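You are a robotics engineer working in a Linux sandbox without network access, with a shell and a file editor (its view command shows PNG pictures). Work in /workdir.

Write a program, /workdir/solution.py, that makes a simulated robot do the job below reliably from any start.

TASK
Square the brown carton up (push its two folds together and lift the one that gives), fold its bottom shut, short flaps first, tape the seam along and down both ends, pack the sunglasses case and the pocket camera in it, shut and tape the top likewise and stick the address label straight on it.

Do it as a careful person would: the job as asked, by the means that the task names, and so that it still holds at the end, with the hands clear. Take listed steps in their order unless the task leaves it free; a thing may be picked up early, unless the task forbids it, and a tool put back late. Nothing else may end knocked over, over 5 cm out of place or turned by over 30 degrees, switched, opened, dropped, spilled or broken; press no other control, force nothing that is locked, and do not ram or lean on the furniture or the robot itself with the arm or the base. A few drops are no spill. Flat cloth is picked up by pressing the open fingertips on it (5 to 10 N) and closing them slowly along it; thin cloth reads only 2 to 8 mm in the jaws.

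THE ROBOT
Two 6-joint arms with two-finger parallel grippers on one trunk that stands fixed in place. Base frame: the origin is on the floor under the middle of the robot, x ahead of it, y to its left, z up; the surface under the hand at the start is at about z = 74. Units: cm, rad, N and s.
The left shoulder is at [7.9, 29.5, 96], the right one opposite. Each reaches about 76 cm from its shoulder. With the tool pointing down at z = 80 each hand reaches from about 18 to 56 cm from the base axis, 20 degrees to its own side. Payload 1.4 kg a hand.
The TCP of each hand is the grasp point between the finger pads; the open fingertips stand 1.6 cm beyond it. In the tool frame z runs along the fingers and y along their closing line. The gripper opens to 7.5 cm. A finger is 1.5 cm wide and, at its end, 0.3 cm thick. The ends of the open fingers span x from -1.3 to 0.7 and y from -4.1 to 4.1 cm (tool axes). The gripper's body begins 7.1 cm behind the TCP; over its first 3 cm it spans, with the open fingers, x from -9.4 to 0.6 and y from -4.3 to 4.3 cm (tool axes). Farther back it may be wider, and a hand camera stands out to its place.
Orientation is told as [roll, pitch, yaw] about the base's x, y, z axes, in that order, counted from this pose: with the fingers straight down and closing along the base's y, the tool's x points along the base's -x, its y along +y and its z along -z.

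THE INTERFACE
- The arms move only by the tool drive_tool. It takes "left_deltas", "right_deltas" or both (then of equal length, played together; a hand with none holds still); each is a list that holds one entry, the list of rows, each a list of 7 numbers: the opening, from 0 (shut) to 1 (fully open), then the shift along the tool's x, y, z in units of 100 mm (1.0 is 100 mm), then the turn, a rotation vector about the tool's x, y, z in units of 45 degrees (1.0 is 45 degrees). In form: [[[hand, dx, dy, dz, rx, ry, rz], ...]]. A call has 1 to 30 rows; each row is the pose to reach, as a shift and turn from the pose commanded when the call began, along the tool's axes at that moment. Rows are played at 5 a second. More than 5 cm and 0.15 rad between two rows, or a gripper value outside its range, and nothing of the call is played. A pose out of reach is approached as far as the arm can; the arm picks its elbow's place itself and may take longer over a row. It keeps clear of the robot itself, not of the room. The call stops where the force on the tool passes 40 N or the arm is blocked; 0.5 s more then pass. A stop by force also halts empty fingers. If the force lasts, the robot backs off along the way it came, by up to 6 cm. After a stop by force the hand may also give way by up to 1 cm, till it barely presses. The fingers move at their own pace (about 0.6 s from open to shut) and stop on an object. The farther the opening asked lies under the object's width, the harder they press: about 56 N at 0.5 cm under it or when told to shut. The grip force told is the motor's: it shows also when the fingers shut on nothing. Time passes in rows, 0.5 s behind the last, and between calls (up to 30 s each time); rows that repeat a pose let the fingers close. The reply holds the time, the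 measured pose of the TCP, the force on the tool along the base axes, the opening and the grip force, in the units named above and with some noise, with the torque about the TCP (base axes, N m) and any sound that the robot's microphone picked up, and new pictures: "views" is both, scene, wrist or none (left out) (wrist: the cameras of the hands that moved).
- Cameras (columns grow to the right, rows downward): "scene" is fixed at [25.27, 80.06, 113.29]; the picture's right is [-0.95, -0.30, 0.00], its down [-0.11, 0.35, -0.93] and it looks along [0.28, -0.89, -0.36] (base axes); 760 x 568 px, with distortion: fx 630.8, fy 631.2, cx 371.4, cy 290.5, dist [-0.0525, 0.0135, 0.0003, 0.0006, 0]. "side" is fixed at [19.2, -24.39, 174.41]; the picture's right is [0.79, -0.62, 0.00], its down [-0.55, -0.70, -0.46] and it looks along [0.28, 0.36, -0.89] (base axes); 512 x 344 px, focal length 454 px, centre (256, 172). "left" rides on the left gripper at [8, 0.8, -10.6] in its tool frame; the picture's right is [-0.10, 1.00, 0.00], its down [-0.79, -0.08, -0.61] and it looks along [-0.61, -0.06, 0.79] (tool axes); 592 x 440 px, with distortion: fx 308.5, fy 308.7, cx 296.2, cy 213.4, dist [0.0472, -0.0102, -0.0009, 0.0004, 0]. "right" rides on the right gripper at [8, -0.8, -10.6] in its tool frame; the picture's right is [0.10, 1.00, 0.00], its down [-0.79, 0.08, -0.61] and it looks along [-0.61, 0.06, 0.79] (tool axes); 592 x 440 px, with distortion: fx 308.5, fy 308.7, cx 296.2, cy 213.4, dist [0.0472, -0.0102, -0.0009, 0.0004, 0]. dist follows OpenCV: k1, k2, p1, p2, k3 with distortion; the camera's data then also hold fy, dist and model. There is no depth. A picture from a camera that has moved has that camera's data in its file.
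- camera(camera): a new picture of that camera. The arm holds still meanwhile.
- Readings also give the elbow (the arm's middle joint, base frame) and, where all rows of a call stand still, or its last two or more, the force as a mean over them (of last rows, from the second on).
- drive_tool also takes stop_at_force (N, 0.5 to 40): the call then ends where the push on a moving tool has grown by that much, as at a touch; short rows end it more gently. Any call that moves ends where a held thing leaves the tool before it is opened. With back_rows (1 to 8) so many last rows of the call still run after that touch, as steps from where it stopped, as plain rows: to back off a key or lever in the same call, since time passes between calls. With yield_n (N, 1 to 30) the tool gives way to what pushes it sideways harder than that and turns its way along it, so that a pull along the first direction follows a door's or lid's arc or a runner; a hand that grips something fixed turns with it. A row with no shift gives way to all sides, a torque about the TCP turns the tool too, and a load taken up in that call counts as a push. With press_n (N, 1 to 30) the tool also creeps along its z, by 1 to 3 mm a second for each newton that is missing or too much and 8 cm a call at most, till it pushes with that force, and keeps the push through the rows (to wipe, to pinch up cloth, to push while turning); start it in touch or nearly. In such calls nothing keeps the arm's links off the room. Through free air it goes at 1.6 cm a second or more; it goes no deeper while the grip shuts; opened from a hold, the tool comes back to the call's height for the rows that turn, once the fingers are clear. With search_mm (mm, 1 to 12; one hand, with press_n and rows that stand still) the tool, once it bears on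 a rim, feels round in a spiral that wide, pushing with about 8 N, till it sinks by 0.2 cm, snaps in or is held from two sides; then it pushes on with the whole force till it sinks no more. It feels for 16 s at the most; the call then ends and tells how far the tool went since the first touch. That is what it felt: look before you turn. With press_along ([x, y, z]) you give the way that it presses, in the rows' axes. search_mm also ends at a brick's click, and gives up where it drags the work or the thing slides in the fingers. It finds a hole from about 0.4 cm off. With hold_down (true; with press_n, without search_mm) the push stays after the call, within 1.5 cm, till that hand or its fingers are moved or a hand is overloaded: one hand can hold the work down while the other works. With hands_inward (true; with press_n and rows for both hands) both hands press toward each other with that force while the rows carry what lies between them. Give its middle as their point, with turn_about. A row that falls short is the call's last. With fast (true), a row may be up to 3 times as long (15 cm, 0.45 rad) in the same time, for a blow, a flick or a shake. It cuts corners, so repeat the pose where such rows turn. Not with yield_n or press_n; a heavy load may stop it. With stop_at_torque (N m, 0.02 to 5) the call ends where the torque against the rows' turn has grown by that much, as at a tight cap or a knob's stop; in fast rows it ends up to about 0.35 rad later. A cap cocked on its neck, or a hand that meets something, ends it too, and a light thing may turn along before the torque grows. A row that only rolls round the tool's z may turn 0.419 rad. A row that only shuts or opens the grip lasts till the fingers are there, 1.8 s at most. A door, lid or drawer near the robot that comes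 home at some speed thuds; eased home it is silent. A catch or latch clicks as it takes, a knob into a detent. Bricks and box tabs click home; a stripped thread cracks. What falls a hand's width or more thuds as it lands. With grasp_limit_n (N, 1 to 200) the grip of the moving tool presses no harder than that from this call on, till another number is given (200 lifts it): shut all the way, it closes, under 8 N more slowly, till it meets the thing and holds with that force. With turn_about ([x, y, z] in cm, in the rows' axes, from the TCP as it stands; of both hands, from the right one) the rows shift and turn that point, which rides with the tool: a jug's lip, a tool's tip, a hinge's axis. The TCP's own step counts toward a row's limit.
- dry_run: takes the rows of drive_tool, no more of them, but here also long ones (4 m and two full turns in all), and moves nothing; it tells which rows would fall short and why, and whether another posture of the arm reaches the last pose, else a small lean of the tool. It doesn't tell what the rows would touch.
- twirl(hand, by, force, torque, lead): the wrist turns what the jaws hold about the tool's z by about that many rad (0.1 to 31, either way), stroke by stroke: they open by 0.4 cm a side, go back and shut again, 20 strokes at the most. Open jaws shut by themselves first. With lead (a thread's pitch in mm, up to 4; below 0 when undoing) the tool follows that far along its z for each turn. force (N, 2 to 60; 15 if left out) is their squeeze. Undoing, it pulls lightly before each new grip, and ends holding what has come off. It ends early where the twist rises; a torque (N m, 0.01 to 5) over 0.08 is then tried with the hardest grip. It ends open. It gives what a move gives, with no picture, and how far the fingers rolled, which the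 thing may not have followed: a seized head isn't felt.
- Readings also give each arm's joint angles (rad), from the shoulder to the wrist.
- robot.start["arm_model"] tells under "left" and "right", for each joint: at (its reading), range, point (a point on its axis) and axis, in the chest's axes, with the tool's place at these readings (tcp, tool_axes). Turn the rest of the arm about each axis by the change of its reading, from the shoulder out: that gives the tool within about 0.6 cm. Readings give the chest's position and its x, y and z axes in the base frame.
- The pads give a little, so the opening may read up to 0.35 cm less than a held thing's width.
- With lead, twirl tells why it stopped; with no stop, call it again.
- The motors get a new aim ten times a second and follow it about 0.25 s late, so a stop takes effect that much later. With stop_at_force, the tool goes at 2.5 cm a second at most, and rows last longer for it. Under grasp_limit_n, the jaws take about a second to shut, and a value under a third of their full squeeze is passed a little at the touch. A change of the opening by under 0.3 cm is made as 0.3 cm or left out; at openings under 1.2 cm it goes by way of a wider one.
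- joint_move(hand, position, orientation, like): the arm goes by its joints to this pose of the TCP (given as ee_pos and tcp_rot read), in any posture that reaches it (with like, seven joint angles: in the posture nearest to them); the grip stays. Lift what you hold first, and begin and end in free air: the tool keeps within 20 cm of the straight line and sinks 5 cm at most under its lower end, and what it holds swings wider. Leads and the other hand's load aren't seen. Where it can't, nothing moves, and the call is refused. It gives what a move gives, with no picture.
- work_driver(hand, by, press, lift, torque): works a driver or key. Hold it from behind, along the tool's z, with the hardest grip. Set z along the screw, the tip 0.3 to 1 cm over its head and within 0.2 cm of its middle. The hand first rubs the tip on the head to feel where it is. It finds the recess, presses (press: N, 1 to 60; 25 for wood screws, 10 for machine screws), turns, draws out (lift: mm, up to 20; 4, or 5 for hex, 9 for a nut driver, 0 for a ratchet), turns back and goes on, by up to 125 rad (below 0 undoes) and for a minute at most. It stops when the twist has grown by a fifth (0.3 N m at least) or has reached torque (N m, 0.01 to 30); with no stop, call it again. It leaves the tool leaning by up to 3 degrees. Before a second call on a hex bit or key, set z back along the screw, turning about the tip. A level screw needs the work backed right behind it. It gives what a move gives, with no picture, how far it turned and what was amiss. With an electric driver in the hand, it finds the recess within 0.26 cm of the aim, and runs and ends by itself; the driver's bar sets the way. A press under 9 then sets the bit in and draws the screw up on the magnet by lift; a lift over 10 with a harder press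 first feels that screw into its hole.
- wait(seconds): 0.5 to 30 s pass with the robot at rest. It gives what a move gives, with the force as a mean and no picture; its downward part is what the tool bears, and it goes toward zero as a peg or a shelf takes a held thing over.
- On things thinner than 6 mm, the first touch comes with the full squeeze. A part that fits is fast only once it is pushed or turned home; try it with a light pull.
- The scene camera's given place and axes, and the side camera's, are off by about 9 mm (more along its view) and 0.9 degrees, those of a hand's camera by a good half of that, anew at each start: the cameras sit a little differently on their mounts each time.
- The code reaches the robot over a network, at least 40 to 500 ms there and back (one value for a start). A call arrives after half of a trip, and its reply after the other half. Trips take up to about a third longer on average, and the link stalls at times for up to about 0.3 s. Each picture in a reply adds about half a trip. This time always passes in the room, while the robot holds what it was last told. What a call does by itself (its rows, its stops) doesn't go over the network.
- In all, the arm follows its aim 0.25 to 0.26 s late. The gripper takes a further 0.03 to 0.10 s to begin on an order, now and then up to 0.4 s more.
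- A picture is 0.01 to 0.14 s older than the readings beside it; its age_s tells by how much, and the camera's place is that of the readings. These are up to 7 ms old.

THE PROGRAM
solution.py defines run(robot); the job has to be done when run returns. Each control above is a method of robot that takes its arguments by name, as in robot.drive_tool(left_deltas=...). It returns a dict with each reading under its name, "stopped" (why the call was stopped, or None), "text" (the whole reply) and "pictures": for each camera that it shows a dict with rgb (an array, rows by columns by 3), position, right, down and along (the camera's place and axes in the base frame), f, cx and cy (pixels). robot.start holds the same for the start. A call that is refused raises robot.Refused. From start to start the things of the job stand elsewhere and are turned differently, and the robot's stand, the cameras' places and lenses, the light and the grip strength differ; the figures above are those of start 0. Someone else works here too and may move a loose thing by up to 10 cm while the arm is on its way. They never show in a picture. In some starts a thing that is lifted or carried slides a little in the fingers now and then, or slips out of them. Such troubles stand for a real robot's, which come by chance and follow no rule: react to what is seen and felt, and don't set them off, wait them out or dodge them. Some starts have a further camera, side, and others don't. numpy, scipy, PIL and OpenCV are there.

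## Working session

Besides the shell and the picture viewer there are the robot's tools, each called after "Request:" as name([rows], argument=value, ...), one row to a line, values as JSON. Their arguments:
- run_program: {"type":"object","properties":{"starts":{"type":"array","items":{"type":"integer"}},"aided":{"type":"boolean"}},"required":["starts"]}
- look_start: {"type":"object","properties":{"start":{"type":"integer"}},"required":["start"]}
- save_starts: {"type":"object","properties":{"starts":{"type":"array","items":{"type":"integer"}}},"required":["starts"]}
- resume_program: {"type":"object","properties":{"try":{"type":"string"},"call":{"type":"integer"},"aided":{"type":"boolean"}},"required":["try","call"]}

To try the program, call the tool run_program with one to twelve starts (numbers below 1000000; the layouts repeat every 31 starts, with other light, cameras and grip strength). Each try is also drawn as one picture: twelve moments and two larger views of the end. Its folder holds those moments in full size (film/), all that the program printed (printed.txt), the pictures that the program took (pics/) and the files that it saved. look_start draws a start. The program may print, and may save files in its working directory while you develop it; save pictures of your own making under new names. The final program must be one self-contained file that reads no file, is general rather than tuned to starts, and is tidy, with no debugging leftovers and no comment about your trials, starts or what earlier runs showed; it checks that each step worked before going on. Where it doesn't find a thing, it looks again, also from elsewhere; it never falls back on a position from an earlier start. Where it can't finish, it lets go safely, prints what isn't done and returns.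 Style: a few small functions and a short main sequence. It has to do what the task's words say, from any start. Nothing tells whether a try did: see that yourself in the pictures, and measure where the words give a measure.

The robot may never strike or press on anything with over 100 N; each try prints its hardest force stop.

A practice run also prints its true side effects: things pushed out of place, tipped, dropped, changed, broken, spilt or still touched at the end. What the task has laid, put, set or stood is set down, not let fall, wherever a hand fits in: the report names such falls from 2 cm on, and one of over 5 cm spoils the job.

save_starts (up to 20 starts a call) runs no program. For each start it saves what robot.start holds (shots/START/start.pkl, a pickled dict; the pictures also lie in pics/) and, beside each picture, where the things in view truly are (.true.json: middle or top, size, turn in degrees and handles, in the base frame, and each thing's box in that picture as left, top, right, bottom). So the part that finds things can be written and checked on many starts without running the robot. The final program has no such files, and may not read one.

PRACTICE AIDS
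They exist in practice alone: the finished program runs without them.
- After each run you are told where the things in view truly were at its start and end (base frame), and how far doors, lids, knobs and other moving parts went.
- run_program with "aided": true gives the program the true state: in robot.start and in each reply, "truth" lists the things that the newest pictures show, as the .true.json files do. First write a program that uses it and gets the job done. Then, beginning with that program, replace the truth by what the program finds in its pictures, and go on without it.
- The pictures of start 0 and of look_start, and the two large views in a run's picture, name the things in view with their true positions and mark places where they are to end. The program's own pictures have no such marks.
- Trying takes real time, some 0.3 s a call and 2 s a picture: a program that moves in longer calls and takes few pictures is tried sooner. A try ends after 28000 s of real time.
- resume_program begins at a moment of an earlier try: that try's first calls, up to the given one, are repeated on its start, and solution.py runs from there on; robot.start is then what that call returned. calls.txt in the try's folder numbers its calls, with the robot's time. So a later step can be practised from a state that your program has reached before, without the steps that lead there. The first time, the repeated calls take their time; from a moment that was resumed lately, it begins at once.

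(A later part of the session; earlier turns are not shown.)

```bash
cd /workdir && cat src/d_taping.py
```

```text
# ---------------------------------------------------------------- the tape gun

GUN_AXES = DOWN @ turn(Z, 180)    # in the hand that tapes with it
ROLLER_IN_HAND = GUN_AXES.T @ (ROLLER - HANDLE)
ON_TOP, ON_WALL = -6.5 * Z, 5.5 * Y    # the roller's push


def handle_grip(gun, lean=None):
    """The grip for taping, or with a lean the one turned the other way round, for shifting the gun."""
    R = gun.R @ (GUN_AXES if lean is None else tool(0, lean))
    return Way(gun.at(*HANDLE) + R @ FINGERTIP, R, 0)


def grip_gun(job, grip):
    hand = job.rig.left
    approach(job, {hand: grip.shifted(7 * Z).jaws(5.5)}, 98)
    job.last_look(hand, "tape gun", job.gun)
    hand.move(grip.jaws(5.5), step=2, hold=1)
    expect(norm(hand.miss()) < 1.2, "the fingers did not get round the tape gun's handle")
    hand.set_jaws(0, grasp_limit_n=FULL_GRIP)
    job.note("gun gripped")
    expect(hand.holds(2.2, 0.4), "the tape gun is not in the jaws")
    hand.work_with(load=GUN_WEIGHT, load_at=grip.R.T @ (job.gun.at(1.2) - grip.p) + FINGERTIP)


def release_gun(job, grip):
    hand = job.rig.left
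    hand.settle(grip.shifted(0.8 * Z).pushing(-0.5 * Z))
    hand.work_with()
    hand.move(grip, step=1, hold=1)
    hand.set_jaws(5.5)
    hand.move(hand.way.shifted(7 * Z))
    job.note("gun released")
    withdraw(job, hand)


def shift_gun(job, goal):
    hand, gun = job.rig.left, job.gun
    lean, = easiest([(10,), (20,), (30,), (40,)], lambda lean: hand.ease([handle_grip(gun, lean), handle_grip(goal, lean)]))
    grip_gun(job, handle_grip(gun, lean))
    hand.move(*(handle_grip(place, lean).shifted(1.2 * Z) for place in (gun, goal)), step=2)
    job.gun = goal
    release_gun(job, handle_grip(goal, lean))
    expect(job.find_gun().near(goal, 2.5, 10), "the tape gun did not get to its place")


def turn_gun(job):
    """Turn the gun on its board so that the hand can take it for taping."""
    def place(angle, nearer):
        R = turn(Z, angle)
        return Frame(vec(*job.gun_board.at(3.4 - nearer, 1)[:2], GUN_HEIGHT) - R @ ROLL, R)
    options = itertools.product((-55, -62, -70), (6, 9, 12, 3))
    gun = job.find_gun()
    job.gun_home = job.gun_home or gun
    shift_gun(job, place(*easiest(options, lambda *option: job.rig.left.ease([handle_grip(place(*option))]))))


def return_gun(job):
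    job.find_gun()
    shift_gun(job, job.gun_home)


def gun_way(box, along, height, slope, push=ZERO):
    """The roller's middle over the seam, with the handle leading at a slope. Heights count from the shut flaps."""
    forward, up = vec(0, -cosd(slope), -sind(slope)), vec(0, -sind(slope), cosd(slope))
    R = box.R @ np.column_stack([forward, up, -X]) @ GUN_AXES
    return Way(box.at(0, along, height + 0.45), R, 0, box.R @ push)


def gun_ready(box):
    return gun_way(box, 14, 7, 38)


@contextlib.contextmanager
def holding_gun(job):
    """The left hand has the gun ready beyond the carton, and lays it back whatever happens."""
    hand, grip = job.rig.left, handle_grip(job.find_gun())
    grip_gun(job, grip)
    try:
        hand.move(grip.shifted(10 * Z), step=2)
        hand.work_with(ROLLER_IN_HAND, hand.load, hand.load_at)
        job.rig.travel({hand: gun_ready(job.carton.moved(-8))})
        yield
    finally:
        if hand.holds(2.2, 0.8) or MOCK:
            beside = gun_ready(job.carton.moved(-8))
            hand.back_off((beside.p - hand.p) * Z)
            hand.move(beside)
            hand.work_with(FINGERTIP, hand.load, hand.load_at)
            job.rig.travel({hand: grip.shifted(10 * Z)})
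            release_gun(job, grip)
        hand.work_with()


def line_up(job):
    """See where the seam runs, and how far the gun has sagged sideways in the jaws."""
    def gun(numbers):
        return Frame(hand.tcp, hand.R @ GUN_AXES).child(nudge(numbers)).moved(*-HANDLE)
    hand = job.rig.left
    hand.settle(gun_ready(job.carton))
    view = look_along_seam(job)
    numbers, (share,) = fit(lambda numbers: tape_parts(gun(numbers)), vec(0, -1, 0, 0, 2, 0), (0.5, 0.5, 0.5, 1, 3, 1), [view], (16, 12, 8, 5, 3))
    job.seen("tape", gun(numbers), (), share, [view], tape_parts)
    expect(share > 0.4, "the tape gun has slid in the jaws")
    sag = (gun(numbers).at(*ROLLER) - hand.p) @ hand.R[:, 2]
    hand.work_with(hand.point + sag * Z, hand.load, hand.load_at)
    job.note("sag", sag, numbers)


def roll(hand, box, along, height, slope, push=ZERO):
    """Move the roller, and tell how far along the seam and how high it has got."""
    hand.move(gun_way(box, along, height, slope, push), step=1.2, hold=1, steer=0.5)
    hand.rig.job.note("roll", along, height, slope, box.local(hand.p) - 0.45 * Z)
    return box.local(hand.p)[1:] - (0, 0.45)


def roll_up_wall(hand, box):
    """Start a strip on the near wall and carry it over the edge. Tells where on the top it has got to, and whether it stuck."""
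    wall = -LONG / 2 - BOARD - ROLLER_RADIUS
    hand.move(gun_way(box, 0, 4, 60), gun_way(box, wall - 2, 3.5, 80))
    hand.settle(gun_way(box, wall - 2, -4.5, 80))
    hand.rig.heard = ""
    for height in (-4.5, -4.5, -2.5):
        wall, _ = roll(hand, box, wall, height, 80, ON_WALL)
    stuck = hand.rig.has_heard("rip")
    roll(hand, box, wall, -1, 80, 0.8 * ON_WALL)
    roll(hand, box, wall, 2.4, 80)
    hand.settle(gun_way(box, wall + 2.2, 2.4, 77))
    return wall + 2.2, stuck


def roll_along_top(hand, box, start, slope):
    """Lay tape from a start, over the far edge and down that wall. Tells whether it was heard to come off the roll all the way."""
    _, top = roll(hand, box, start, ROLLER_RADIUS + (slope - 45) / 60, slope, ON_TOP)    # the gun hangs lower as it gets steeper
    expect(-1.2 < top - ROLLER_RADIUS < 2.5, "the roller did not land on the flaps")
    stuck = []
    for along in np.linspace(start, 7, int((7 - start) / 2.7) + 1)[1:]:
        _, last = roll(hand, box, along, top, np.interp(along, (start, 7), (slope, 40)), ON_TOP)
        stuck.append(hand.rig.has_heard("rip"))
    for along in range(8, 16):
        wall, height = roll(hand, box, along, top, 38, ON_TOP)
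        if height < last - 0.6 or MOCK and along == 11:
            return roll_down_and_cut(hand, box, wall, last - ROLLER_RADIUS) and all(stuck)
    raise Trouble("the tape gun did not find the carton's far edge")


def roll_down_and_cut(hand, box, wall, top):
    roll(hand, box, wall + 0.3, top - 1.2, 33)
    wall, _ = roll(hand, box, wall, top - 1.5, 30, -0.8 * ON_WALL)
    hand.rig.heard = ""
    for down in (3, 4.8):
        wall, _ = roll(hand, box, wall, top - down, 30, -ON_WALL)
    stuck = hand.rig.has_heard("rip")
    for slope in (30, 40, 48, 54, 60):
        roll(hand, box, wall, top - 4.8, slope, -0.35 * ON_WALL)
        if hand.rig.has_heard("snap"):
            break
    hand.move(gun_way(box, wall + 2.5, top - 4, 45), gun_way(box, wall + 2.5, 9, 45), step=2)
    return stuck


def pin_carton(job, way, stages):
    """Bring the right fingertips down on the carton, by stages of a height and a push."""
    hand = job.rig.right
    hand.settle(way.shifted((stages[0][0] + 3) * Z), tries=2)
    for height, force in stages:
        hand.move(way.shifted(height * Z).pushing(-force * Z), step=1.2, hold=1, steer=0.7)
        job.note("pin")
        expect(norm(hand.miss(firmly=True)) < 3, "the fingertips slid off the flaps")


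def tack_flaps(job):
    """Hold both long flaps shut at the near end, a finger on each, and tape their far half."""
    hand, box = job.rig.left, job.carton
    spread = np.clip(SHORT * (1 - sind(job.flaps[2:].min())) + 2, 5.6, WIDE)
    pin_carton(job, Way(box.at(0, -6.5, 0.45), box.R @ tool(90, 45), spread), ((3, 1), (2, 4), (1, 8), (0.3, 13), (0, 17)))
    hand.settle(gun_way(box, -1, 3, 45))
    roll_along_top(hand, box, -1, 45)
    hand.other.back_off(7 * Z)


def lay_strip(job):
    """Pin the carton down beside the seam and lay one strip from wall to wall."""
    hand, box = job.rig.left, job.carton
    ways = [(Way(box.at(5.5, 0, 0.45), box.R @ tool(*posture), 0),) for posture in ((122, 60, -28), (120, 52, -35), (135, 65, -8))]
    pin, = easiest(ways, lambda way: hand.other.ease([way.shifted(-Z)], job.blocks()))
    pin_carton(job, pin, ((0, 5), (0, 13), (0, 20)))
    start, stuck = roll_up_wall(hand, box)
    stuck &= roll_along_top(hand, box, start, 75)
    hand.other.back_off(2 * Z - 3 * pin.R[:, 2])
    withdraw(job, hand.other)
    expect(stuck, "the tape did not stick all the way")


def tape_seam(job):
    job.find_upright()
    with holding_gun(job):
        line_up(job)
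        if not job.is_shut():
            tack_flaps(job)
            line_up(job)
            expect(job.is_shut(), "the tape did not hold the flaps")
        lay_strip(job)
    job.flaps[:] = 90
    job.find_upright()
    look_along_seam(job)
    withdraw(job, job.rig.right)
    expect(job.is_shut(), "the tape did not hold the flaps")
```

View /workdir/tmp/ends_094.png

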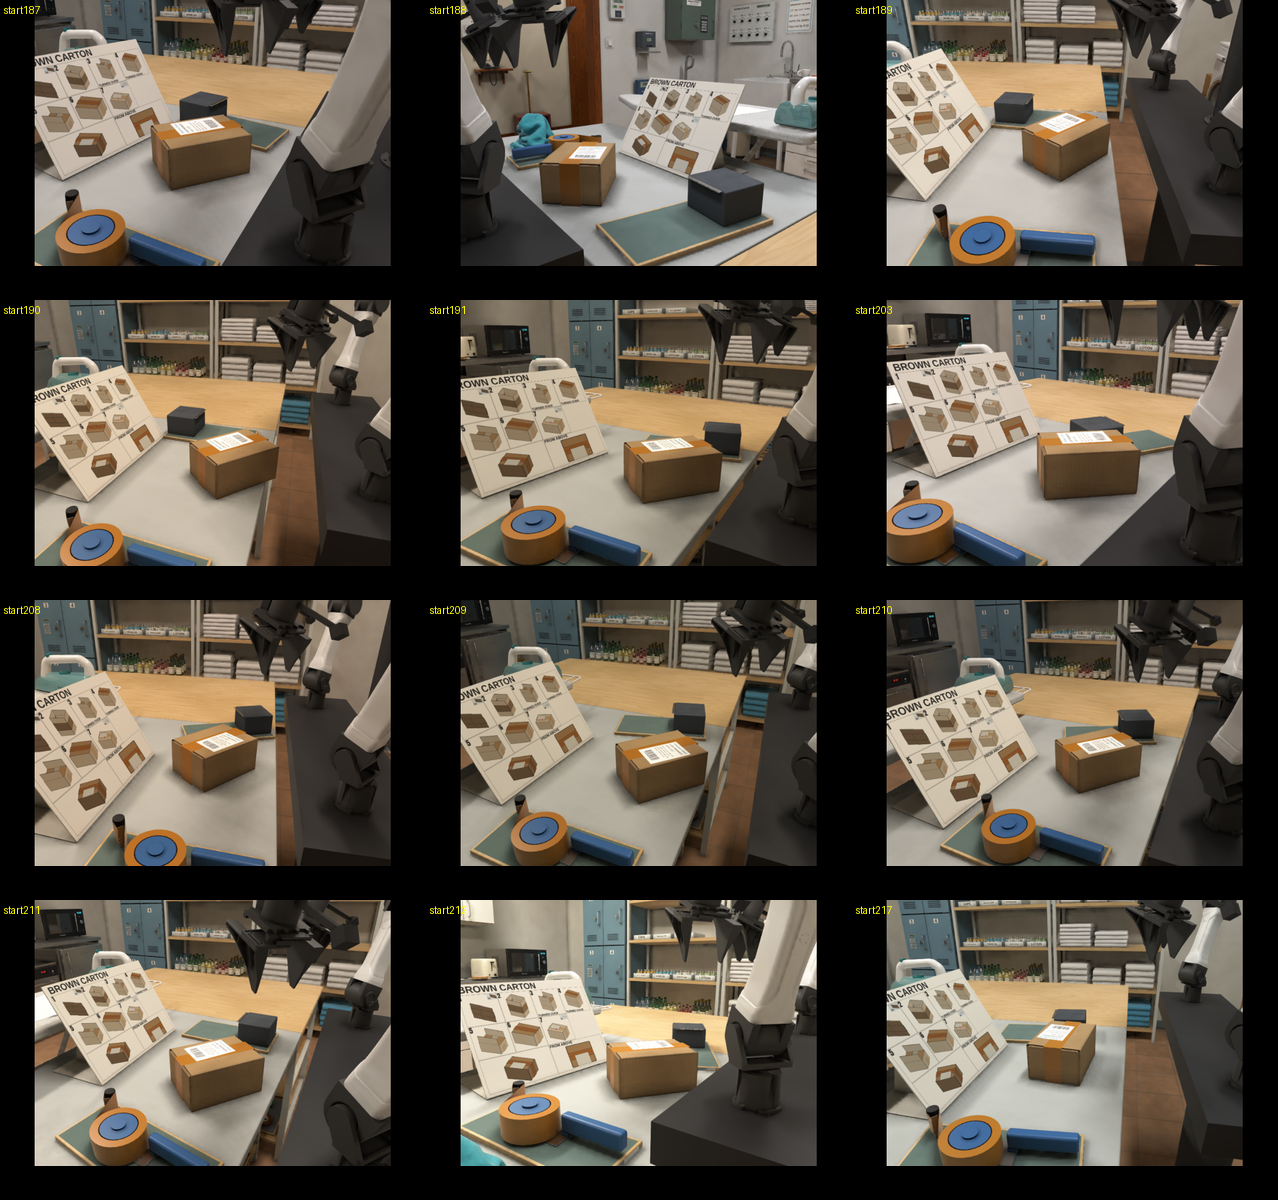

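View /workdir/tmp/unfold_094.png

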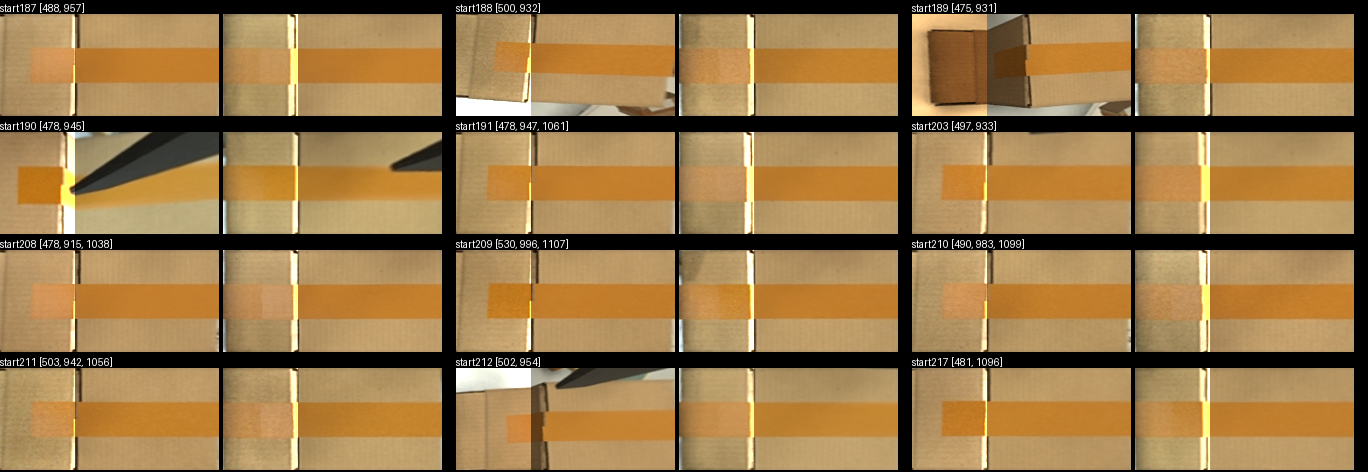

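```bash
cd /workdir && for s in 189 212 209; do echo == $s; grep -n -i -E "left the tool|stopped|thud|force on" runs/094_start$s/calls.txt | cut -c1-260 | head; done; sed -n 1,6p runs/094_start189/calls.txt | cut -c1-200; cat dev/pm; cat src/e_packing.py
```

```text
== 189
== 212
== 209
1 1.4 s drive_tool
2 3.4 s drive_tool
3 4.8 s wait
4 5.1 s camera
5 5.6 s camera
6 9.4 s drive_tool
#!/usr/bin/env python3
# pm run scale cols from to  -> tmp/m.png montage of a run's own pictures
import sys,glob,re,cv2,numpy as np
run=sorted(glob.glob(f'/workdir/runs/{sys.argv[1]}*'))[-1]; sc=float(sys.argv[2]); cols=int(sys.argv[3])
fs=sorted(glob.glob(run+'/pics/*.png'),key=lambda f:int(re.search(r'/(\d+)_[a-z]+\.png',f)[1]))
sel=[]
for a in sys.argv[4:]:
    lo,hi=(a.split('-')*2)[:2] if '-' in a else (a,a)
    sel+=[f for f in fs if int(lo)<=int(re.search(r'/(\d+)_[a-z]+\.png',f)[1])<=int(hi)]
ims=[]
for f in sel:
    im=cv2.resize(cv2.imread(f),(int(592*sc),int(440*sc)),interpolation=cv2.INTER_AREA); cv2.putText(im,f.split('/')[-1][:-4],(3,14),0,0.5,(0,0,255),2); ims.append(im)
while len(ims)%cols: ims.append(0*ims[0])
cv2.imwrite('/workdir/tmp/m.png',np.vstack([np.hstack(ims[i:i+cols]) for i in range(0,len(ims),cols)])); print(len(sel))


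# ---------------------------------------------------------------- packing

PACKING_TILT = -13    # lifts the hand's camera clear of the short flap
GRIP_HEIGHT = 0.9    # of the fingertips over the item's underside


def item_grip(job, name, item, blocks):
    """A deep, square grip across an item, near to the hand's tilt in the carton, and how easily the hand gets there."""
    hand = job.rig.right

    def way(flip, lean, sideways, along, higher):
        R = item.R @ turn(Y, sideways) @ tool(flip, lean)
        height = GRIP_HEIGHT + higher - SIZES[name][2] / 2 + abs(sideways) / 25
        return Way(item.at(0, -along * sind(flip) * SIZES[name][1], height) + abs(sideways) / 50 * R[:, 2], R, WIDE)

    def ease(flip, lean, sideways, along, higher):
        grip = way(flip, lean, sideways, along, higher)
        reach = hand.joints(grip.shifted(3 * Z))[1] / 3
        if reach < 0:
            return reach - 10
        balls = hand.balls(grip)
        room = clearance(np.vstack([balls + (0, 0, up, 0) for up in (0.3, 2, 4, 6)]), blocks)
        return min(reach, room / 0.5, 1.5 - abs(sideways) / 16 - higher)
    options = itertools.product((90, -90), (PACKING_TILT, -5, 3), (0, -8, 8, -16, 16), (0.1, 0.22, 0.05), (0, 0.4))
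    option = easiest(sorted(options, key=lambda option: 2 * option[1] + abs(option[2])), ease)
    return way(*option), ease(*option)


def handy_place(job, name, blocks):
    """The nearest place that an item can be slid to, and gripped at."""
    item, half = job.loose[name], SIZES[name] / 2 - 0.5
    rim = np.vstack([beads(item.at(x, -half[1]), item.at(x, half[1]), 0.5, 6) for x in (-half[0], half[0])])

    def overhang(shift):
        return max(abs(job.tray.local(item.p + shift)[:2]) - TRAY[:2]) if item.p[2] - half[2] > TRAY_TOP else -10

    def ease(shift):
        room = min(clearance(rim + np.r_[share * shift, 0], blocks) for share in (0.3, 0.6, 1))
        if room < min(1, clearance(rim, blocks)) or overhang(shift) > max(-2, overhang(ZERO)):
            return -100
        return item_grip(job, name, Frame(item.p + shift, item.R), blocks)[1] / (1 if shift.any() else 0.6)
    shifts = [item.R @ (x, y, 0) for x, y in itertools.product(np.arange(-15, 16, 2.5), (0, -3, 3, -6, 6, -9, 9))]
    return Frame(item.p + easiest([(shift,) for shift in sorted(shifts, key=norm)], ease)[0], item.R)


def slide_item(job, name, place, blocks):
    """Press the fingertips on an item, behind its middle so that it does not tip, and draw it along as far as they stay on it."""
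    hand, item = job.rig.right, job.loose[name]
    forward = unit(place.p - item.p)
    points = np.linspace(item.p - 0.5 * forward, place.p - 0.3 * forward, int(norm(place.p - item.p) / 3) + 2) + (SIZES[name][2] / 2 - 0.3) * Z

    def path(aside, roll):
        tools = [tool(heading(item.p - shoulder(hand.side)) + aside, lean, roll) for lean in range(10, 56, 5)]
        ways = [easiest([(Way(p, R, 0),) for R in tools], lambda way: hand.ease([way.shifted(-Z)], blocks))[0] for p in points]
        return [ways[0].shifted(1.5 * Z - back * ways[0].R[:, 2]) for back in (7, 1)] + ways
    over, near, *ways = path(*easiest(itertools.product((0, 15, -15, 30, -30), (-90, 90)), lambda *option: hand.ease(path(*option), blocks)))
    job.note("slide", name, item.local(place.p), hand.ease([over, near, *ways], blocks), ways[0].R[:, 2], ways[0].R[:, 0], ways[-1].R[:, 2])
    approach(job, {hand: over}, 98)
    hand.settle(near)
    hand.settle(ways[0].shifted(0.4 * Z), step=1)
    for way in [ways[0].shifted(-0.6 * Z), ways[0].pushing(-9 * Z), *(way.pushing(3 * forward - 9 * Z) for way in ways[1:])]:
        hand.move(way, step=1, hold=1)
        job.note("slid", job.where(name))
        if norm(hand.miss(firmly=True)) > 2:
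            break
    hand.back_off(5 * Z - 3 * hand.R[:, 2])
    withdraw(job, hand)


def with_flaps_up(box):
    return box.moved(z=(FLAP - HIGH) / 2), CARTON + (1, 1, FLAP / 2 + 0.5)


def in_carton(box, x, height, lean, grip=0.0):
    """The fingertips over the carton's floor, with the wrist leaning back from the far wall."""
    return Way(box.at(x, 2, BOARD + height - HIGH), box.R @ turn(Y, -lean) @ tool(-90, PACKING_TILT), grip)


def packing_spot(job):
    """The free place nearest to the work spot where the right hand gets at the items and fits down into the carton."""
    hand = job.rig.right
    grips = [item_grip(job, name, handy_place(job, name, blocks), blocks)[0]
             for name, blocks in (("case", job.blocks("case")), ("camera", job.blocks("case", "camera")))]

    def ease(spot):
        if not job.is_free(spot, 4.5, 1.5):
            return -100
        box = spot.moved(z=HIGH + BOARD)
        ways = [in_carton(box, *way) for way in ((0.5, 1.5, 9), (0.5, 8, 8), (3.3, 1, 15), (5, 5.5, 18), (-1.2, 2.5, 6))]
        return min(*(hand.joints(way)[1] / 4 for way in ways), *(max(0.7, clearance(hand.balls(grip), [with_flaps_up(box)]) / 0.5) for grip in grips))
    shifts = sorted(itertools.product((2, 0, -2, -4, -6), range(10, -12, -2), (25, 35, 45, 55)), key=lambda shift: norm((shift - vec(0, 0, 35)) / (1, 1, 4)))
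    spot, = easiest([(level(*job.spot.at(dx, dy), yaw),) for dx, dy, yaw in shifts], ease)
    job.note("spot", spot.p - job.spot.p, spot.yaw, ease(spot))
    return spot


def grip_item(job, name):
    """Take an item in the jaws, first sliding it to where it can be gripped. Tells the grip."""
    hand, blocks = job.rig.right, [*job.blocks(name), with_flaps_up(job.carton)]
    for slides_left in (3, 2, 1, 0):
        item, place = job.find_loose(name), handy_place(job, name, blocks)
        if place.near(item, 1, 1) or not slides_left:
            break
        slide_item(job, name, place, blocks)
        job.loose[name] = place
    grip, ease = item_grip(job, name, item, blocks)
    job.note("grip", name, ease, item.local(grip.p), item.R.T @ grip.R[:, 2])
    expect(ease > -0.5, f"the hand does not get at the {name}")
    approach(job, {hand: above(hand, grip, grip.p[2] + 8)}, 98)
    grip = grip.shifted(job.last_look(hand, name, item).p - item.p)
    hand.settle(grip.shifted(3.5 * Z))
    for up in (1.3, 0):
        hand.move(grip.shifted(up * Z), step=1.2, hold=1, steer=0.3)
        job.note("round", job.where(name))
        expect(abs(hand.miss()).max() < 1.7, f"the fingers did not get round the {name}")
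    hand.set_jaws(0, grasp_limit_n=30)
    job.note("gripped", job.where(name))
    expect(hand.holds(SIZES[name][0], 0.8) or hand.holds(SIZES[name][2], 1.1), f"the {name} is not in the jaws")
    return grip.jaws(0)


def way_into_carton(hand, box):
    return [*(above(hand, in_carton(box, 0.5, 10, 8), TABLE + HIGH + up) for up in (FLAP + 7, 4)), in_carton(box, 0.7, 8, 8)]


def lower_item(job, name, x, lean):
    """Bring an item down to the carton's floor, holding it so lightly at the end that it lies down level."""
    hand, (over, *ways) = job.rig.right, way_into_carton(job.rig.right, job.carton)
    job.rig.travel({hand: over})
    hand.settle(over)
    job.note("over")
    for way, squeeze in zip(ways + [in_carton(job.carton, x, GRIP_HEIGHT + up, lean) for up in (4.4, 1.4, 0.2)], (30, 30, 30, 30, 7)):
        hand.move(way, step=1.2, hold=2, steer=0.3, grasp_limit_n=squeeze)
        job.note("down", job.where(name))
        expect(hand.miss()[2] > -2.2, f"the {name} did not go down into the carton")


def leave_carton(job):
    hand = job.rig.right
    hand.move(*(way.jaws(None) for way in way_into_carton(hand, job.carton)[::-1] if way.p[2] > hand.p[2] - 1), step=2)


def lay_back(job, grip):
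    hand = job.rig.right
    job.rig.travel({hand: above(hand, grip, 98)})
    hand.move(above(hand, grip, grip.p[2] + 8), grip.shifted(3 * Z), grip, step=2, hold=1)


def fallen(job, name, grip):
    """Where to look for an item that has slipped out of the jaws."""
    hand = job.rig.right
    return job.resting_at(name, level(*hand.p, job.loose[name].yaw + heading(hand.R[:, 1]) - heading(grip.R[:, 1])))


def pack(job, name, x, lean):
    """Set an item down on the carton's floor. If it does not get there, lay it back."""
    hand, box = job.rig.right, job.find_upright()
    grip, width = grip_item(job, name), hand.opening
    try:
        hand.move(grip.shifted(3 * Z), above(hand, grip, grip.p[2] + 8), above(hand, grip, 98), step=2.5)
        lower_item(job, name, x, lean)
    except Trouble:
        over_carton = (abs(box.local(hand.p)) < CARTON)[:2].all()
        if hand.holds(width, 1):
            if over_carton:
                leave_carton(job)
            lay_back(job, grip)
            raise
        if not over_carton:
            job.loose[name] = fallen(job, name, grip)
            raise
    hand.set_jaws(min(width, SIZES[name][0]) + 0.7)
    del job.loose[name]
    job.note("released", job.where(name))
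    hand.move(in_carton(box, x, max(5.5, hand.p[2] - TABLE), lean, None), step=2)
    hand.set_jaws(2, grasp_limit_n=FULL_GRIP)
    leave_carton(job)
    withdraw(job, hand)


def pack_case(job):
    if "case" in job.loose:
        pack(job, "case", 0.5, 10)


def draw_case_aside(job):
    """Draw the case to the near wall, to make room for the camera."""
    hand, box = job.rig.right, job.find_upright()
    over, *ways = way_into_carton(hand, box)
    approach(job, {hand: over}, 98)
    places = ((1.5, 5.5, 10), (4.8, 5.5, 20), (4.8, 2.5, 20), (-1.2, 2.5, 6), (-0.5, 5.5, 6))
    hand.move(*ways, *(in_carton(box, *place) for place in places), step=1.2)
    job.note("slid", job.where("case"))
    leave_carton(job)
    withdraw(job, hand)


def pack_camera(job):
    if "camera" in job.loose:
        draw_case_aside(job)
        pack(job, "camera", 3.3, 17)
```

```bash
cd /workdir && for s in 189 188 209; do ls runs/094_start$s/pics/*.png | xargs -n1 basename | sort -n | sed 's/.png//; s/_left/l/; s/_right/r/' | tr '\n' ' '; echo; echo; done
```

```text
000l 000r 000_scene 000_side 004l 006r 010l 013l 017l 021l 024l 028l 032l 035l 039l 043r 047r 051r 054r 058r 062r 066r 070r 073r 077l 082r 086l 087r 109l 110r 146l 147r 163l 164r 180l 181r 197l 198r 223l 224r 237l 238r 241l 258l 259r 263l 279l 280r 339l 340r 343r 348l 353l 366l 369l 371r 374l 378l 389r 421r 475l 476r 480r 484l 485r 498l 499r 515l 516r 529l 530r 543l 544r 547r 551r 576l 577r 587l 588r 591r 595r 619l 620r 632l 633r 648l 649r 663l 664r 688l 689r 701l 702r 717l 718r 734l 735r 788l 789r 792r 797r 801l 802r 805l 809l 824l 825r 828r 832l 837l 848r 875r 931l 932r 935r 940l 944l 957l 960l 961r 964r 967l 968r 984l 1025l 1026r 1028l 1029r 

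000l 000r 000_scene 000_side 004l 005r 009l 013l 016l 020l 024l 028l 031l 035l 039l 042r 046r 050r 053r 057r 061r 065r 068r 072r 076l 081r 085l 086r 099l 100r 111l 112r 123l 124r 144l 145r 183l 184r 199l 200r 216l 217r 232l 233r 259l 260r 273l 274r 277l 294l 295r 310l 311r 366l 367r 370r 375l 379l 394l 397l 398r 401l 406l 417r 448r 500l 501r 504r 508l 509r 522l 523r 539l 540r 553l 555r 567l 568r 571r 575r 599l 600r 609l 610r 614r 618r 640l 641r 654l 655r 670l 671r 687l 688r 712l 713r 725l 726r 741l 742r 758l 759r 818l 819r 822r 826l 827r 831l 835l 845r 880r 932l 933r 936r 941l 945l 959l 962l 963r 966r 969l 970r 983l 1025l 1026r 1029l 1032l 1033r 1036r 

000l 000r 000_scene 000_side 004l 005r 010l 013l 017l 020l 024l 028l 031l 035l 039l 043r 046r 050r 053r 057r 060r 064r 068r 071r 075l 080r 084l 085r 098l 099r 120l 121r 158l 159r 182l 183r 198l 199r 214l 215r 230l 231r 256l 257r 260l 274l 275r 278l 294l 295r 299l 314l 315r 319l 381l 382r 385l 389r 394l 399l 414l 418l 419r 422l 426l 430l 442r 475r 530l 531r 534r 538l 539r 553l 554r 569l 570r 584l 585r 597l 598r 602r 619r 623r 648l 649r 659l 660r 663r 681r 685r 711l 712r 725l 726r 740l 741r 754l 755r 779l 780r 793l 794r 809l 810r 824l 825r 882l 883r 886r 890l 891r 894l 898l 909r 942r 996l 997r 1000r 1005l 1009l 1022l 1025l 1026r 1040l 1041r 1044r 1047l 1048r 1064r 1107l 1108r 1110l 1111r 1114l 
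```

```bash
cd /workdir && dev/pm 094_start189 0.5 4 366-378 475-485 824-837 931-961 && sed -n '385,410p;830,860p' runs/094_start189/calls.txt | tr '\n' ';'
```

```text
23
385 702.8 s drive_tool;386 704.3 s drive_tool;387 705.7 s drive_tool;388 707.5 s drive_tool;389 708.7 s drive_tool;390 709.9 s drive_tool;391 711.1 s drive_tool;392 713.5 s drive_tool;393 715.5 s drive_tool;394 717.5 s drive_tool;395 719.5 s drive_tool;396 721.5 s drive_tool;397 723.5 s drive_tool;398 724.9 s drive_tool;399 726.1 s drive_tool;400 727.3 s drive_tool;401 728.5 s drive_tool;402 729.7 s drive_tool;403 731.4 s drive_tool;404 733.0 s drive_tool;405 734.6 s drive_tool;406 736.0 s drive_tool;407 737.4 s drive_tool;408 739.2 s drive_tool;409 740.8 s drive_tool;410 743.6 s drive_tool;830 1507.3 s drive_tool;831 1508.5 s drive_tool;832 1509.7 s drive_tool;833 1512.1 s drive_tool;834 1514.2 s drive_tool;835 1516.2 s drive_tool;836 1518.2 s drive_tool;837 1520.1 s drive_tool;838 1522.2 s drive_tool;839 1523.6 s drive_tool;840 1524.8 s drive_tool;841 1526.0 s drive_tool;842 1527.2 s drive_tool;843 1528.4 s drive_tool;844 1529.7 s drive_tool;845 1531.3 s drive_tool;846 1532.9 s drive_tool;847 1534.5 s drive_tool;848 1535.9 s drive_tool;849 1537.3 s drive_tool;850 1539.1 s drive_tool;851 1540.7 s drive_tool;852 1542.1 s drive_tool;853 1545.1 s drive_tool;854 1547.9 s drive_tool;855 1549.7 s drive_tool;856 1552.1 s drive_tool;857 1553.4 s wait;858 1554.8 s drive_tool;859 1556.2 s drive_tool;860 1561.6 s drive_tool;
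```

View /workdir/tmp/m.png

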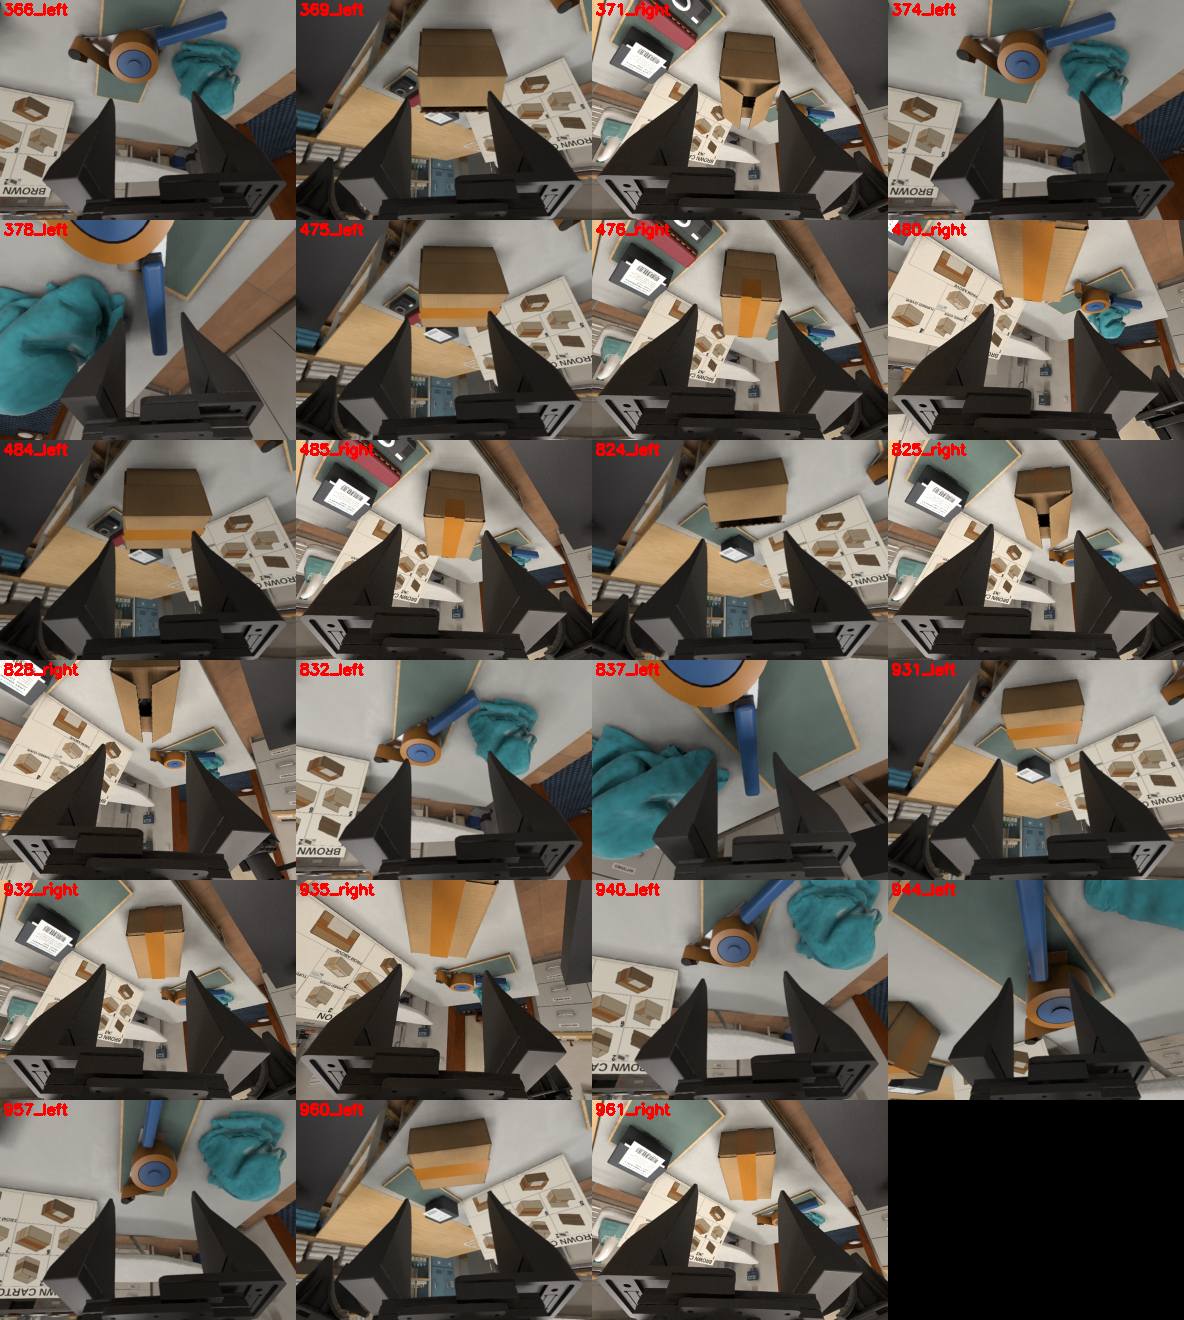

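Request:
run_program(starts=[192,193,194,195,196,197,198,199,200,201,202,204])

```text
start 192: the program ran to its end; ended at 1545 s after 940 calls; force stops 0; side effects: none; picture: runs/095_start192/film.png
truly, at the start (base frame, cm): brown carton middle [51.2, 9.9, 74.2], turned -98.0 degrees; sunglasses case middle [39.1, -29.9, 77.1], turned -86.0 degrees; brown carton inside top [46.7, 10.5, 81.3], turned -98.0 degrees; pocket camera middle [30.8, -30.5, 76.9], turned -86.0 degrees; address label middle [50.9, -28.9, 82.7], turned -85.0 degrees; brown carton left bottom flap middle [43.4, 14.0, 74.8], turned to 0.0 degrees (shut 90.0, open 0.0); brown carton front bottom flap middle [42.6, 11.1, 74.2], turned to 0.0 degrees (shut 90.0, open 0.0); brown carton back bottom flap middle [40.7, -2.8, 75.1], turned to 0.0 degrees (shut 90.0, open 0.0); lost property board middle [43.6, -29.5, 74.6], turned -85.0 degrees; brown carton right bottom flap middle [40.7, -5.8, 74.4], turned to -0.0 degrees (shut 90.0, open 0.0); brown carton left wall middle [51.6, 12.9, 74.8], turned to 2.0 degrees (shut 90.0, open 0.0); label feeder middle [53.5, -28.7, 78.9], turned -85.0 degrees; brown carton back wall middle [49.2, -3.9, 75.1], turned to 178.0 degrees (shut 90.0, open 0.0); blue tape gun middle [43.8, 32.7, 78.1], turned 4.0 degrees; tape gun board middle [44.5, 32.7, 74.6], turned -86.0 degrees; brown carton right wall middle [48.8, -6.9, 74.4], turned to 2.0 degrees (shut 90.0, open 0.0)
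truly, at the end (base frame, cm): brown carton middle [44.4, -4.1, 79.2], turned -127.0 degrees; sunglasses case middle [36.0, 3.2, 76.6], turned 52.0 degrees; brown carton inside top [38.6, 0.2, 74.8], turned -127.0 degrees; pocket camera middle [42.0, -1.2, 76.4], turned 53.0 degrees; address label middle [40.3, -1.3, 84.5], turned -34.0 degrees; brown carton right top flap middle [34.6, -5.1, 83.9], turned to 90.0 degrees (shut 90.0, open 0.0); brown carton back top flap middle [35.7, 2.4, 84.3], turned to 90.2 degrees (shut 90.0, open 0.0); brown carton right wall middle [32.5, -7.9, 79.2], turned to 89.7 degrees (shut 90.0, open 0.0); brown carton back wall middle [32.8, 4.5, 79.2], turned to 90.3 degrees (shut 90.0, open 0.0); brown carton left top flap middle [42.6, 5.5, 83.9], turned to 90.0 degrees (shut 90.0, open 0.0); brown carton front top flap middle [41.5, -1.9, 84.3], turned to 90.3 degrees (shut 90.0, open 0.0); brown carton left wall middle [44.7, 8.4, 79.2], turned to 89.7 degrees (shut 90.0, open 0.0); brown carton back bottom flap middle [35.7, 2.4, 74.2], turned to 90.0 degrees (shut 90.0, open 0.0); brown carton left bottom flap middle [42.6, 5.5, 74.5], turned to 89.7 degrees (shut 90.0, open 0.0); brown carton front bottom flap middle [41.5, -1.9, 74.2], turned to 90.0 degrees (shut 90.0, open 0.0); blue tape gun middle [43.5, 32.6, 78.1], turned 3.0 degrees
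truly, parts that move: brown carton left bottom flap turns from 90 (shut) to 0 (open) degrees: 0 at the start, 0 to 146.9 on the way, 89.7 at the end; brown carton front bottom flap turns from 90 (shut) to 0 (open) degrees: 0 at the start, 0 to 90.4 on the way, 90 at the end; brown carton back bottom flap turns from 90 (shut) to 0 (open) degrees: 0 at the start, -5 to 90.3 on the way, 90 at the end; brown carton right bottom flap turns from 90 (shut) to 0 (open) degrees: -0 at the start, -0 to 148 on the way, 89.7 at the end; brown carton left wall turns from 90 (shut) to 0 (open) degrees: 2 at the start, 2 to 135 on the way, 89.7 at the end; brown carton back wall turns from 90 (shut) to 0 (open) degrees: 178 at the start, 45 to 178 on the way, 90.3 at the end; brown carton right wall turns from 90 (shut) to 0 (open) degrees: 2 at the start, 2 to 135 on the way, 89.7 at the end; brown carton left top flap turns from 90 (shut) to 0 (open) degrees: 0 at the start, 0 to 138.2 on the way, 90 at the end
The carton is packed, taped and labelled.

start 193: the program ran to its end; ended at 1777 s after 984 calls; force stops 0; side effects: none; picture: runs/095_start193/film.png
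truly, at the start (base frame, cm): sunglasses case middle [50.4, -27.0, 77.1], turned -93.0 degrees; brown carton inside top [46.0, 9.9, 81.3], turned -91.0 degrees; pocket camera middle [42.1, -26.6, 76.9], turned -93.0 degrees; address label middle [62.2, -27.7, 82.7], turned -93.0 degrees; brown carton front bottom flap middle [41.8, 10.0, 74.2], turned to 0.0 degrees (shut 90.0, open 0.0); brown carton left bottom flap middle [42.3, 13.0, 74.8], turned to 0.0 degrees (shut 90.0, open 0.0); brown carton back bottom flap middle [41.6, -4.0, 75.1], turned to 0.0 degrees (shut 90.0, open 0.0); brown carton right bottom flap middle [41.9, -7.0, 74.4], turned to -0.0 degrees (shut 90.0, open 0.0); brown carton left wall middle [50.5, 12.9, 74.8], turned to 2.0 degrees (shut 90.0, open 0.0); lost property board middle [54.9, -27.3, 74.6], turned -93.0 degrees; brown carton back wall middle [50.2, -4.1, 75.1], turned to 178.0 degrees (shut 90.0, open 0.0); brown carton right wall middle [50.2, -7.2, 74.4], turned to 2.0 degrees (shut 90.0, open 0.0); brown carton right top flap middle [58.4, -7.3, 74.4], turned to -0.0 degrees (shut 90.0, open 0.0); label feeder middle [64.8, -27.8, 78.9], turned -93.0 degrees; brown carton left top flap middle [58.8, 12.7, 74.8], turned to 0.0 degrees (shut 90.0, open 0.0); brown carton front top flap middle [59.1, 9.7, 74.2], turned to 0.0 degrees (shut 90.0, open 0.0)
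truly, at the end (base frame, cm): brown carton middle [45.3, -4.6, 79.2], turned -133.0 degrees; sunglasses case middle [37.7, 3.7, 76.6], turned 48.0 degrees; brown carton inside top [40.1, 0.3, 74.8], turned -133.0 degrees; address label middle [41.6, -1.7, 84.5], turned -42.0 degrees; brown carton right top flap middle [35.5, -4.5, 83.9], turned to 90.0 degrees (shut 90.0, open 0.0); brown carton back top flap middle [37.4, 2.8, 84.3], turned to 90.2 degrees (shut 90.0, open 0.0); brown carton right wall middle [33.0, -7.1, 79.2], turned to 89.7 degrees (shut 90.0, open 0.0); brown carton back wall middle [34.8, 5.2, 79.2], turned to 90.3 degrees (shut 90.0, open 0.0); brown carton front top flap middle [42.7, -2.2, 84.3], turned to 90.3 degrees (shut 90.0, open 0.0); brown carton left top flap middle [44.6, 5.1, 83.9], turned to 90.0 degrees (shut 90.0, open 0.0); brown carton left wall middle [47.0, 7.7, 79.2], turned to 89.7 degrees (shut 90.0, open 0.0); brown carton back bottom flap middle [37.4, 2.8, 74.2], turned to 90.0 degrees (shut 90.0, open 0.0); brown carton left bottom flap middle [44.6, 5.1, 74.5], turned to 89.7 degrees (shut 90.0, open 0.0); brown carton front bottom flap middle [42.7, -2.2, 74.2], turned to 90.0 degrees (shut 90.0, open 0.0)
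truly, parts that move: brown carton front bottom flap turns from 90 (shut) to 0 (open) degrees: 0 at the start, -0.6 to 90.4 on the way, 90 at the end; brown carton left bottom flap turns from 90 (shut) to 0 (open) degrees: 0 at the start, 0 to 147.1 on the way, 89.7 at the end; brown carton back bottom flap turns from 90 (shut) to 0 (open) degrees: 0 at the start, -13.7 to 90.3 on the way, 90 at the end; brown carton right bottom flap turns from 90 (shut) to 0 (open) degrees: -0 at the start, -0.1 to 147.9 on the way, 89.7 at the end; brown carton left wall turns from 90 (shut) to 0 (open) degrees: 2 at the start, 2 to 135 on the way, 89.7 at the end; brown carton back wall turns from 90 (shut) to 0 (open) degrees: 178 at the start, 45 to 178 on the way, 90.3 at the end; brown carton right wall turns from 90 (shut) to 0 (open) degrees: 2 at the start, 2 to 135 on the way, 89.7 at the end; brown carton right top flap turns from 90 (shut) to 0 (open) degrees: -0 at the start, -0.1 to 138.3 on the way, 90 at the end
The carton is packed, taped and labelled.

start 194: the program ran to its end; ended at 1733 s after 945 calls; force stops 0; side effects: none; picture: runs/095_start194/film.png
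truly, at the start (base frame, cm): sunglasses case middle [49.9, -12.1, 77.1], turned -88.0 degrees; brown carton inside top [48.8, 28.0, 81.3], turned -109.0 degrees; pocket camera middle [41.6, -12.4, 76.9], turned -88.0 degrees; address label middle [61.7, -11.8, 82.7], turned -88.0 degrees; brown carton back bottom flap middle [40.3, 16.1, 75.1], turned to 0.0 degrees (shut 90.0, open 0.0); brown carton right bottom flap middle [39.7, 13.1, 74.4], turned to -0.0 degrees (shut 90.0, open 0.0); brown carton front bottom flap middle [44.8, 29.3, 74.2], turned to 0.0 degrees (shut 90.0, open 0.0); brown carton left bottom flap middle [46.2, 32.1, 74.8], turned to 0.0 degrees (shut 90.0, open 0.0); brown carton back wall middle [48.5, 13.3, 75.1], turned to 178.0 degrees (shut 90.0, open 0.0); brown carton left wall middle [54.0, 29.4, 74.8], turned to 2.0 degrees (shut 90.0, open 0.0); brown carton back top flap middle [56.7, 10.6, 75.1], turned to 0.0 degrees (shut 90.0, open 0.0); brown carton right top flap middle [55.4, 7.8, 74.4], turned to -0.0 degrees (shut 90.0, open 0.0); brown carton front top flap middle [61.2, 23.8, 74.2], turned to 0.0 degrees (shut 90.0, open 0.0); brown carton left top flap middle [61.8, 26.8, 74.8], turned to 0.0 degrees (shut 90.0, open 0.0); blue tape gun middle [54.0, 47.2, 78.1], turned -1.0 degrees; tape gun board middle [54.7, 47.2, 74.6], turned -91.0 degrees
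truly, at the end (base frame, cm): brown carton middle [49.3, 6.4, 79.2], turned -136.0 degrees; sunglasses case middle [41.8, 14.4, 76.6], turned 48.0 degrees; brown carton inside top [44.3, 11.5, 74.8], turned -136.0 degrees; pocket camera middle [47.5, 9.1, 76.4], turned 45.0 degrees; address label middle [45.8, 9.7, 84.5], turned -45.0 degrees; brown carton back top flap middle [41.7, 14.0, 84.3], turned to 90.2 degrees (shut 90.0, open 0.0); brown carton right top flap middle [39.5, 6.9, 83.9], turned to 90.0 degrees (shut 90.0, open 0.0); brown carton back wall middle [39.2, 16.6, 79.2], turned to 90.4 degrees (shut 90.0, open 0.0); brown carton right wall middle [37.0, 4.4, 79.2], turned to 89.6 degrees (shut 90.0, open 0.0); brown carton front top flap middle [46.8, 8.9, 84.3], turned to 90.3 degrees (shut 90.0, open 0.0); brown carton left top flap middle [49.0, 16.1, 83.9], turned to 90.0 degrees (shut 90.0, open 0.0); brown carton back bottom flap middle [41.7, 14.0, 74.2], turned to 90.0 degrees (shut 90.0, open 0.0); brown carton left wall middle [51.5, 18.6, 79.2], turned to 89.6 degrees (shut 90.0, open 0.0); brown carton front bottom flap middle [46.8, 8.9, 74.2], turned to 90.0 degrees (shut 90.0, open 0.0); brown carton left bottom flap middle [49.0, 16.1, 74.5], turned to 89.7 degrees (shut 90.0, open 0.0)
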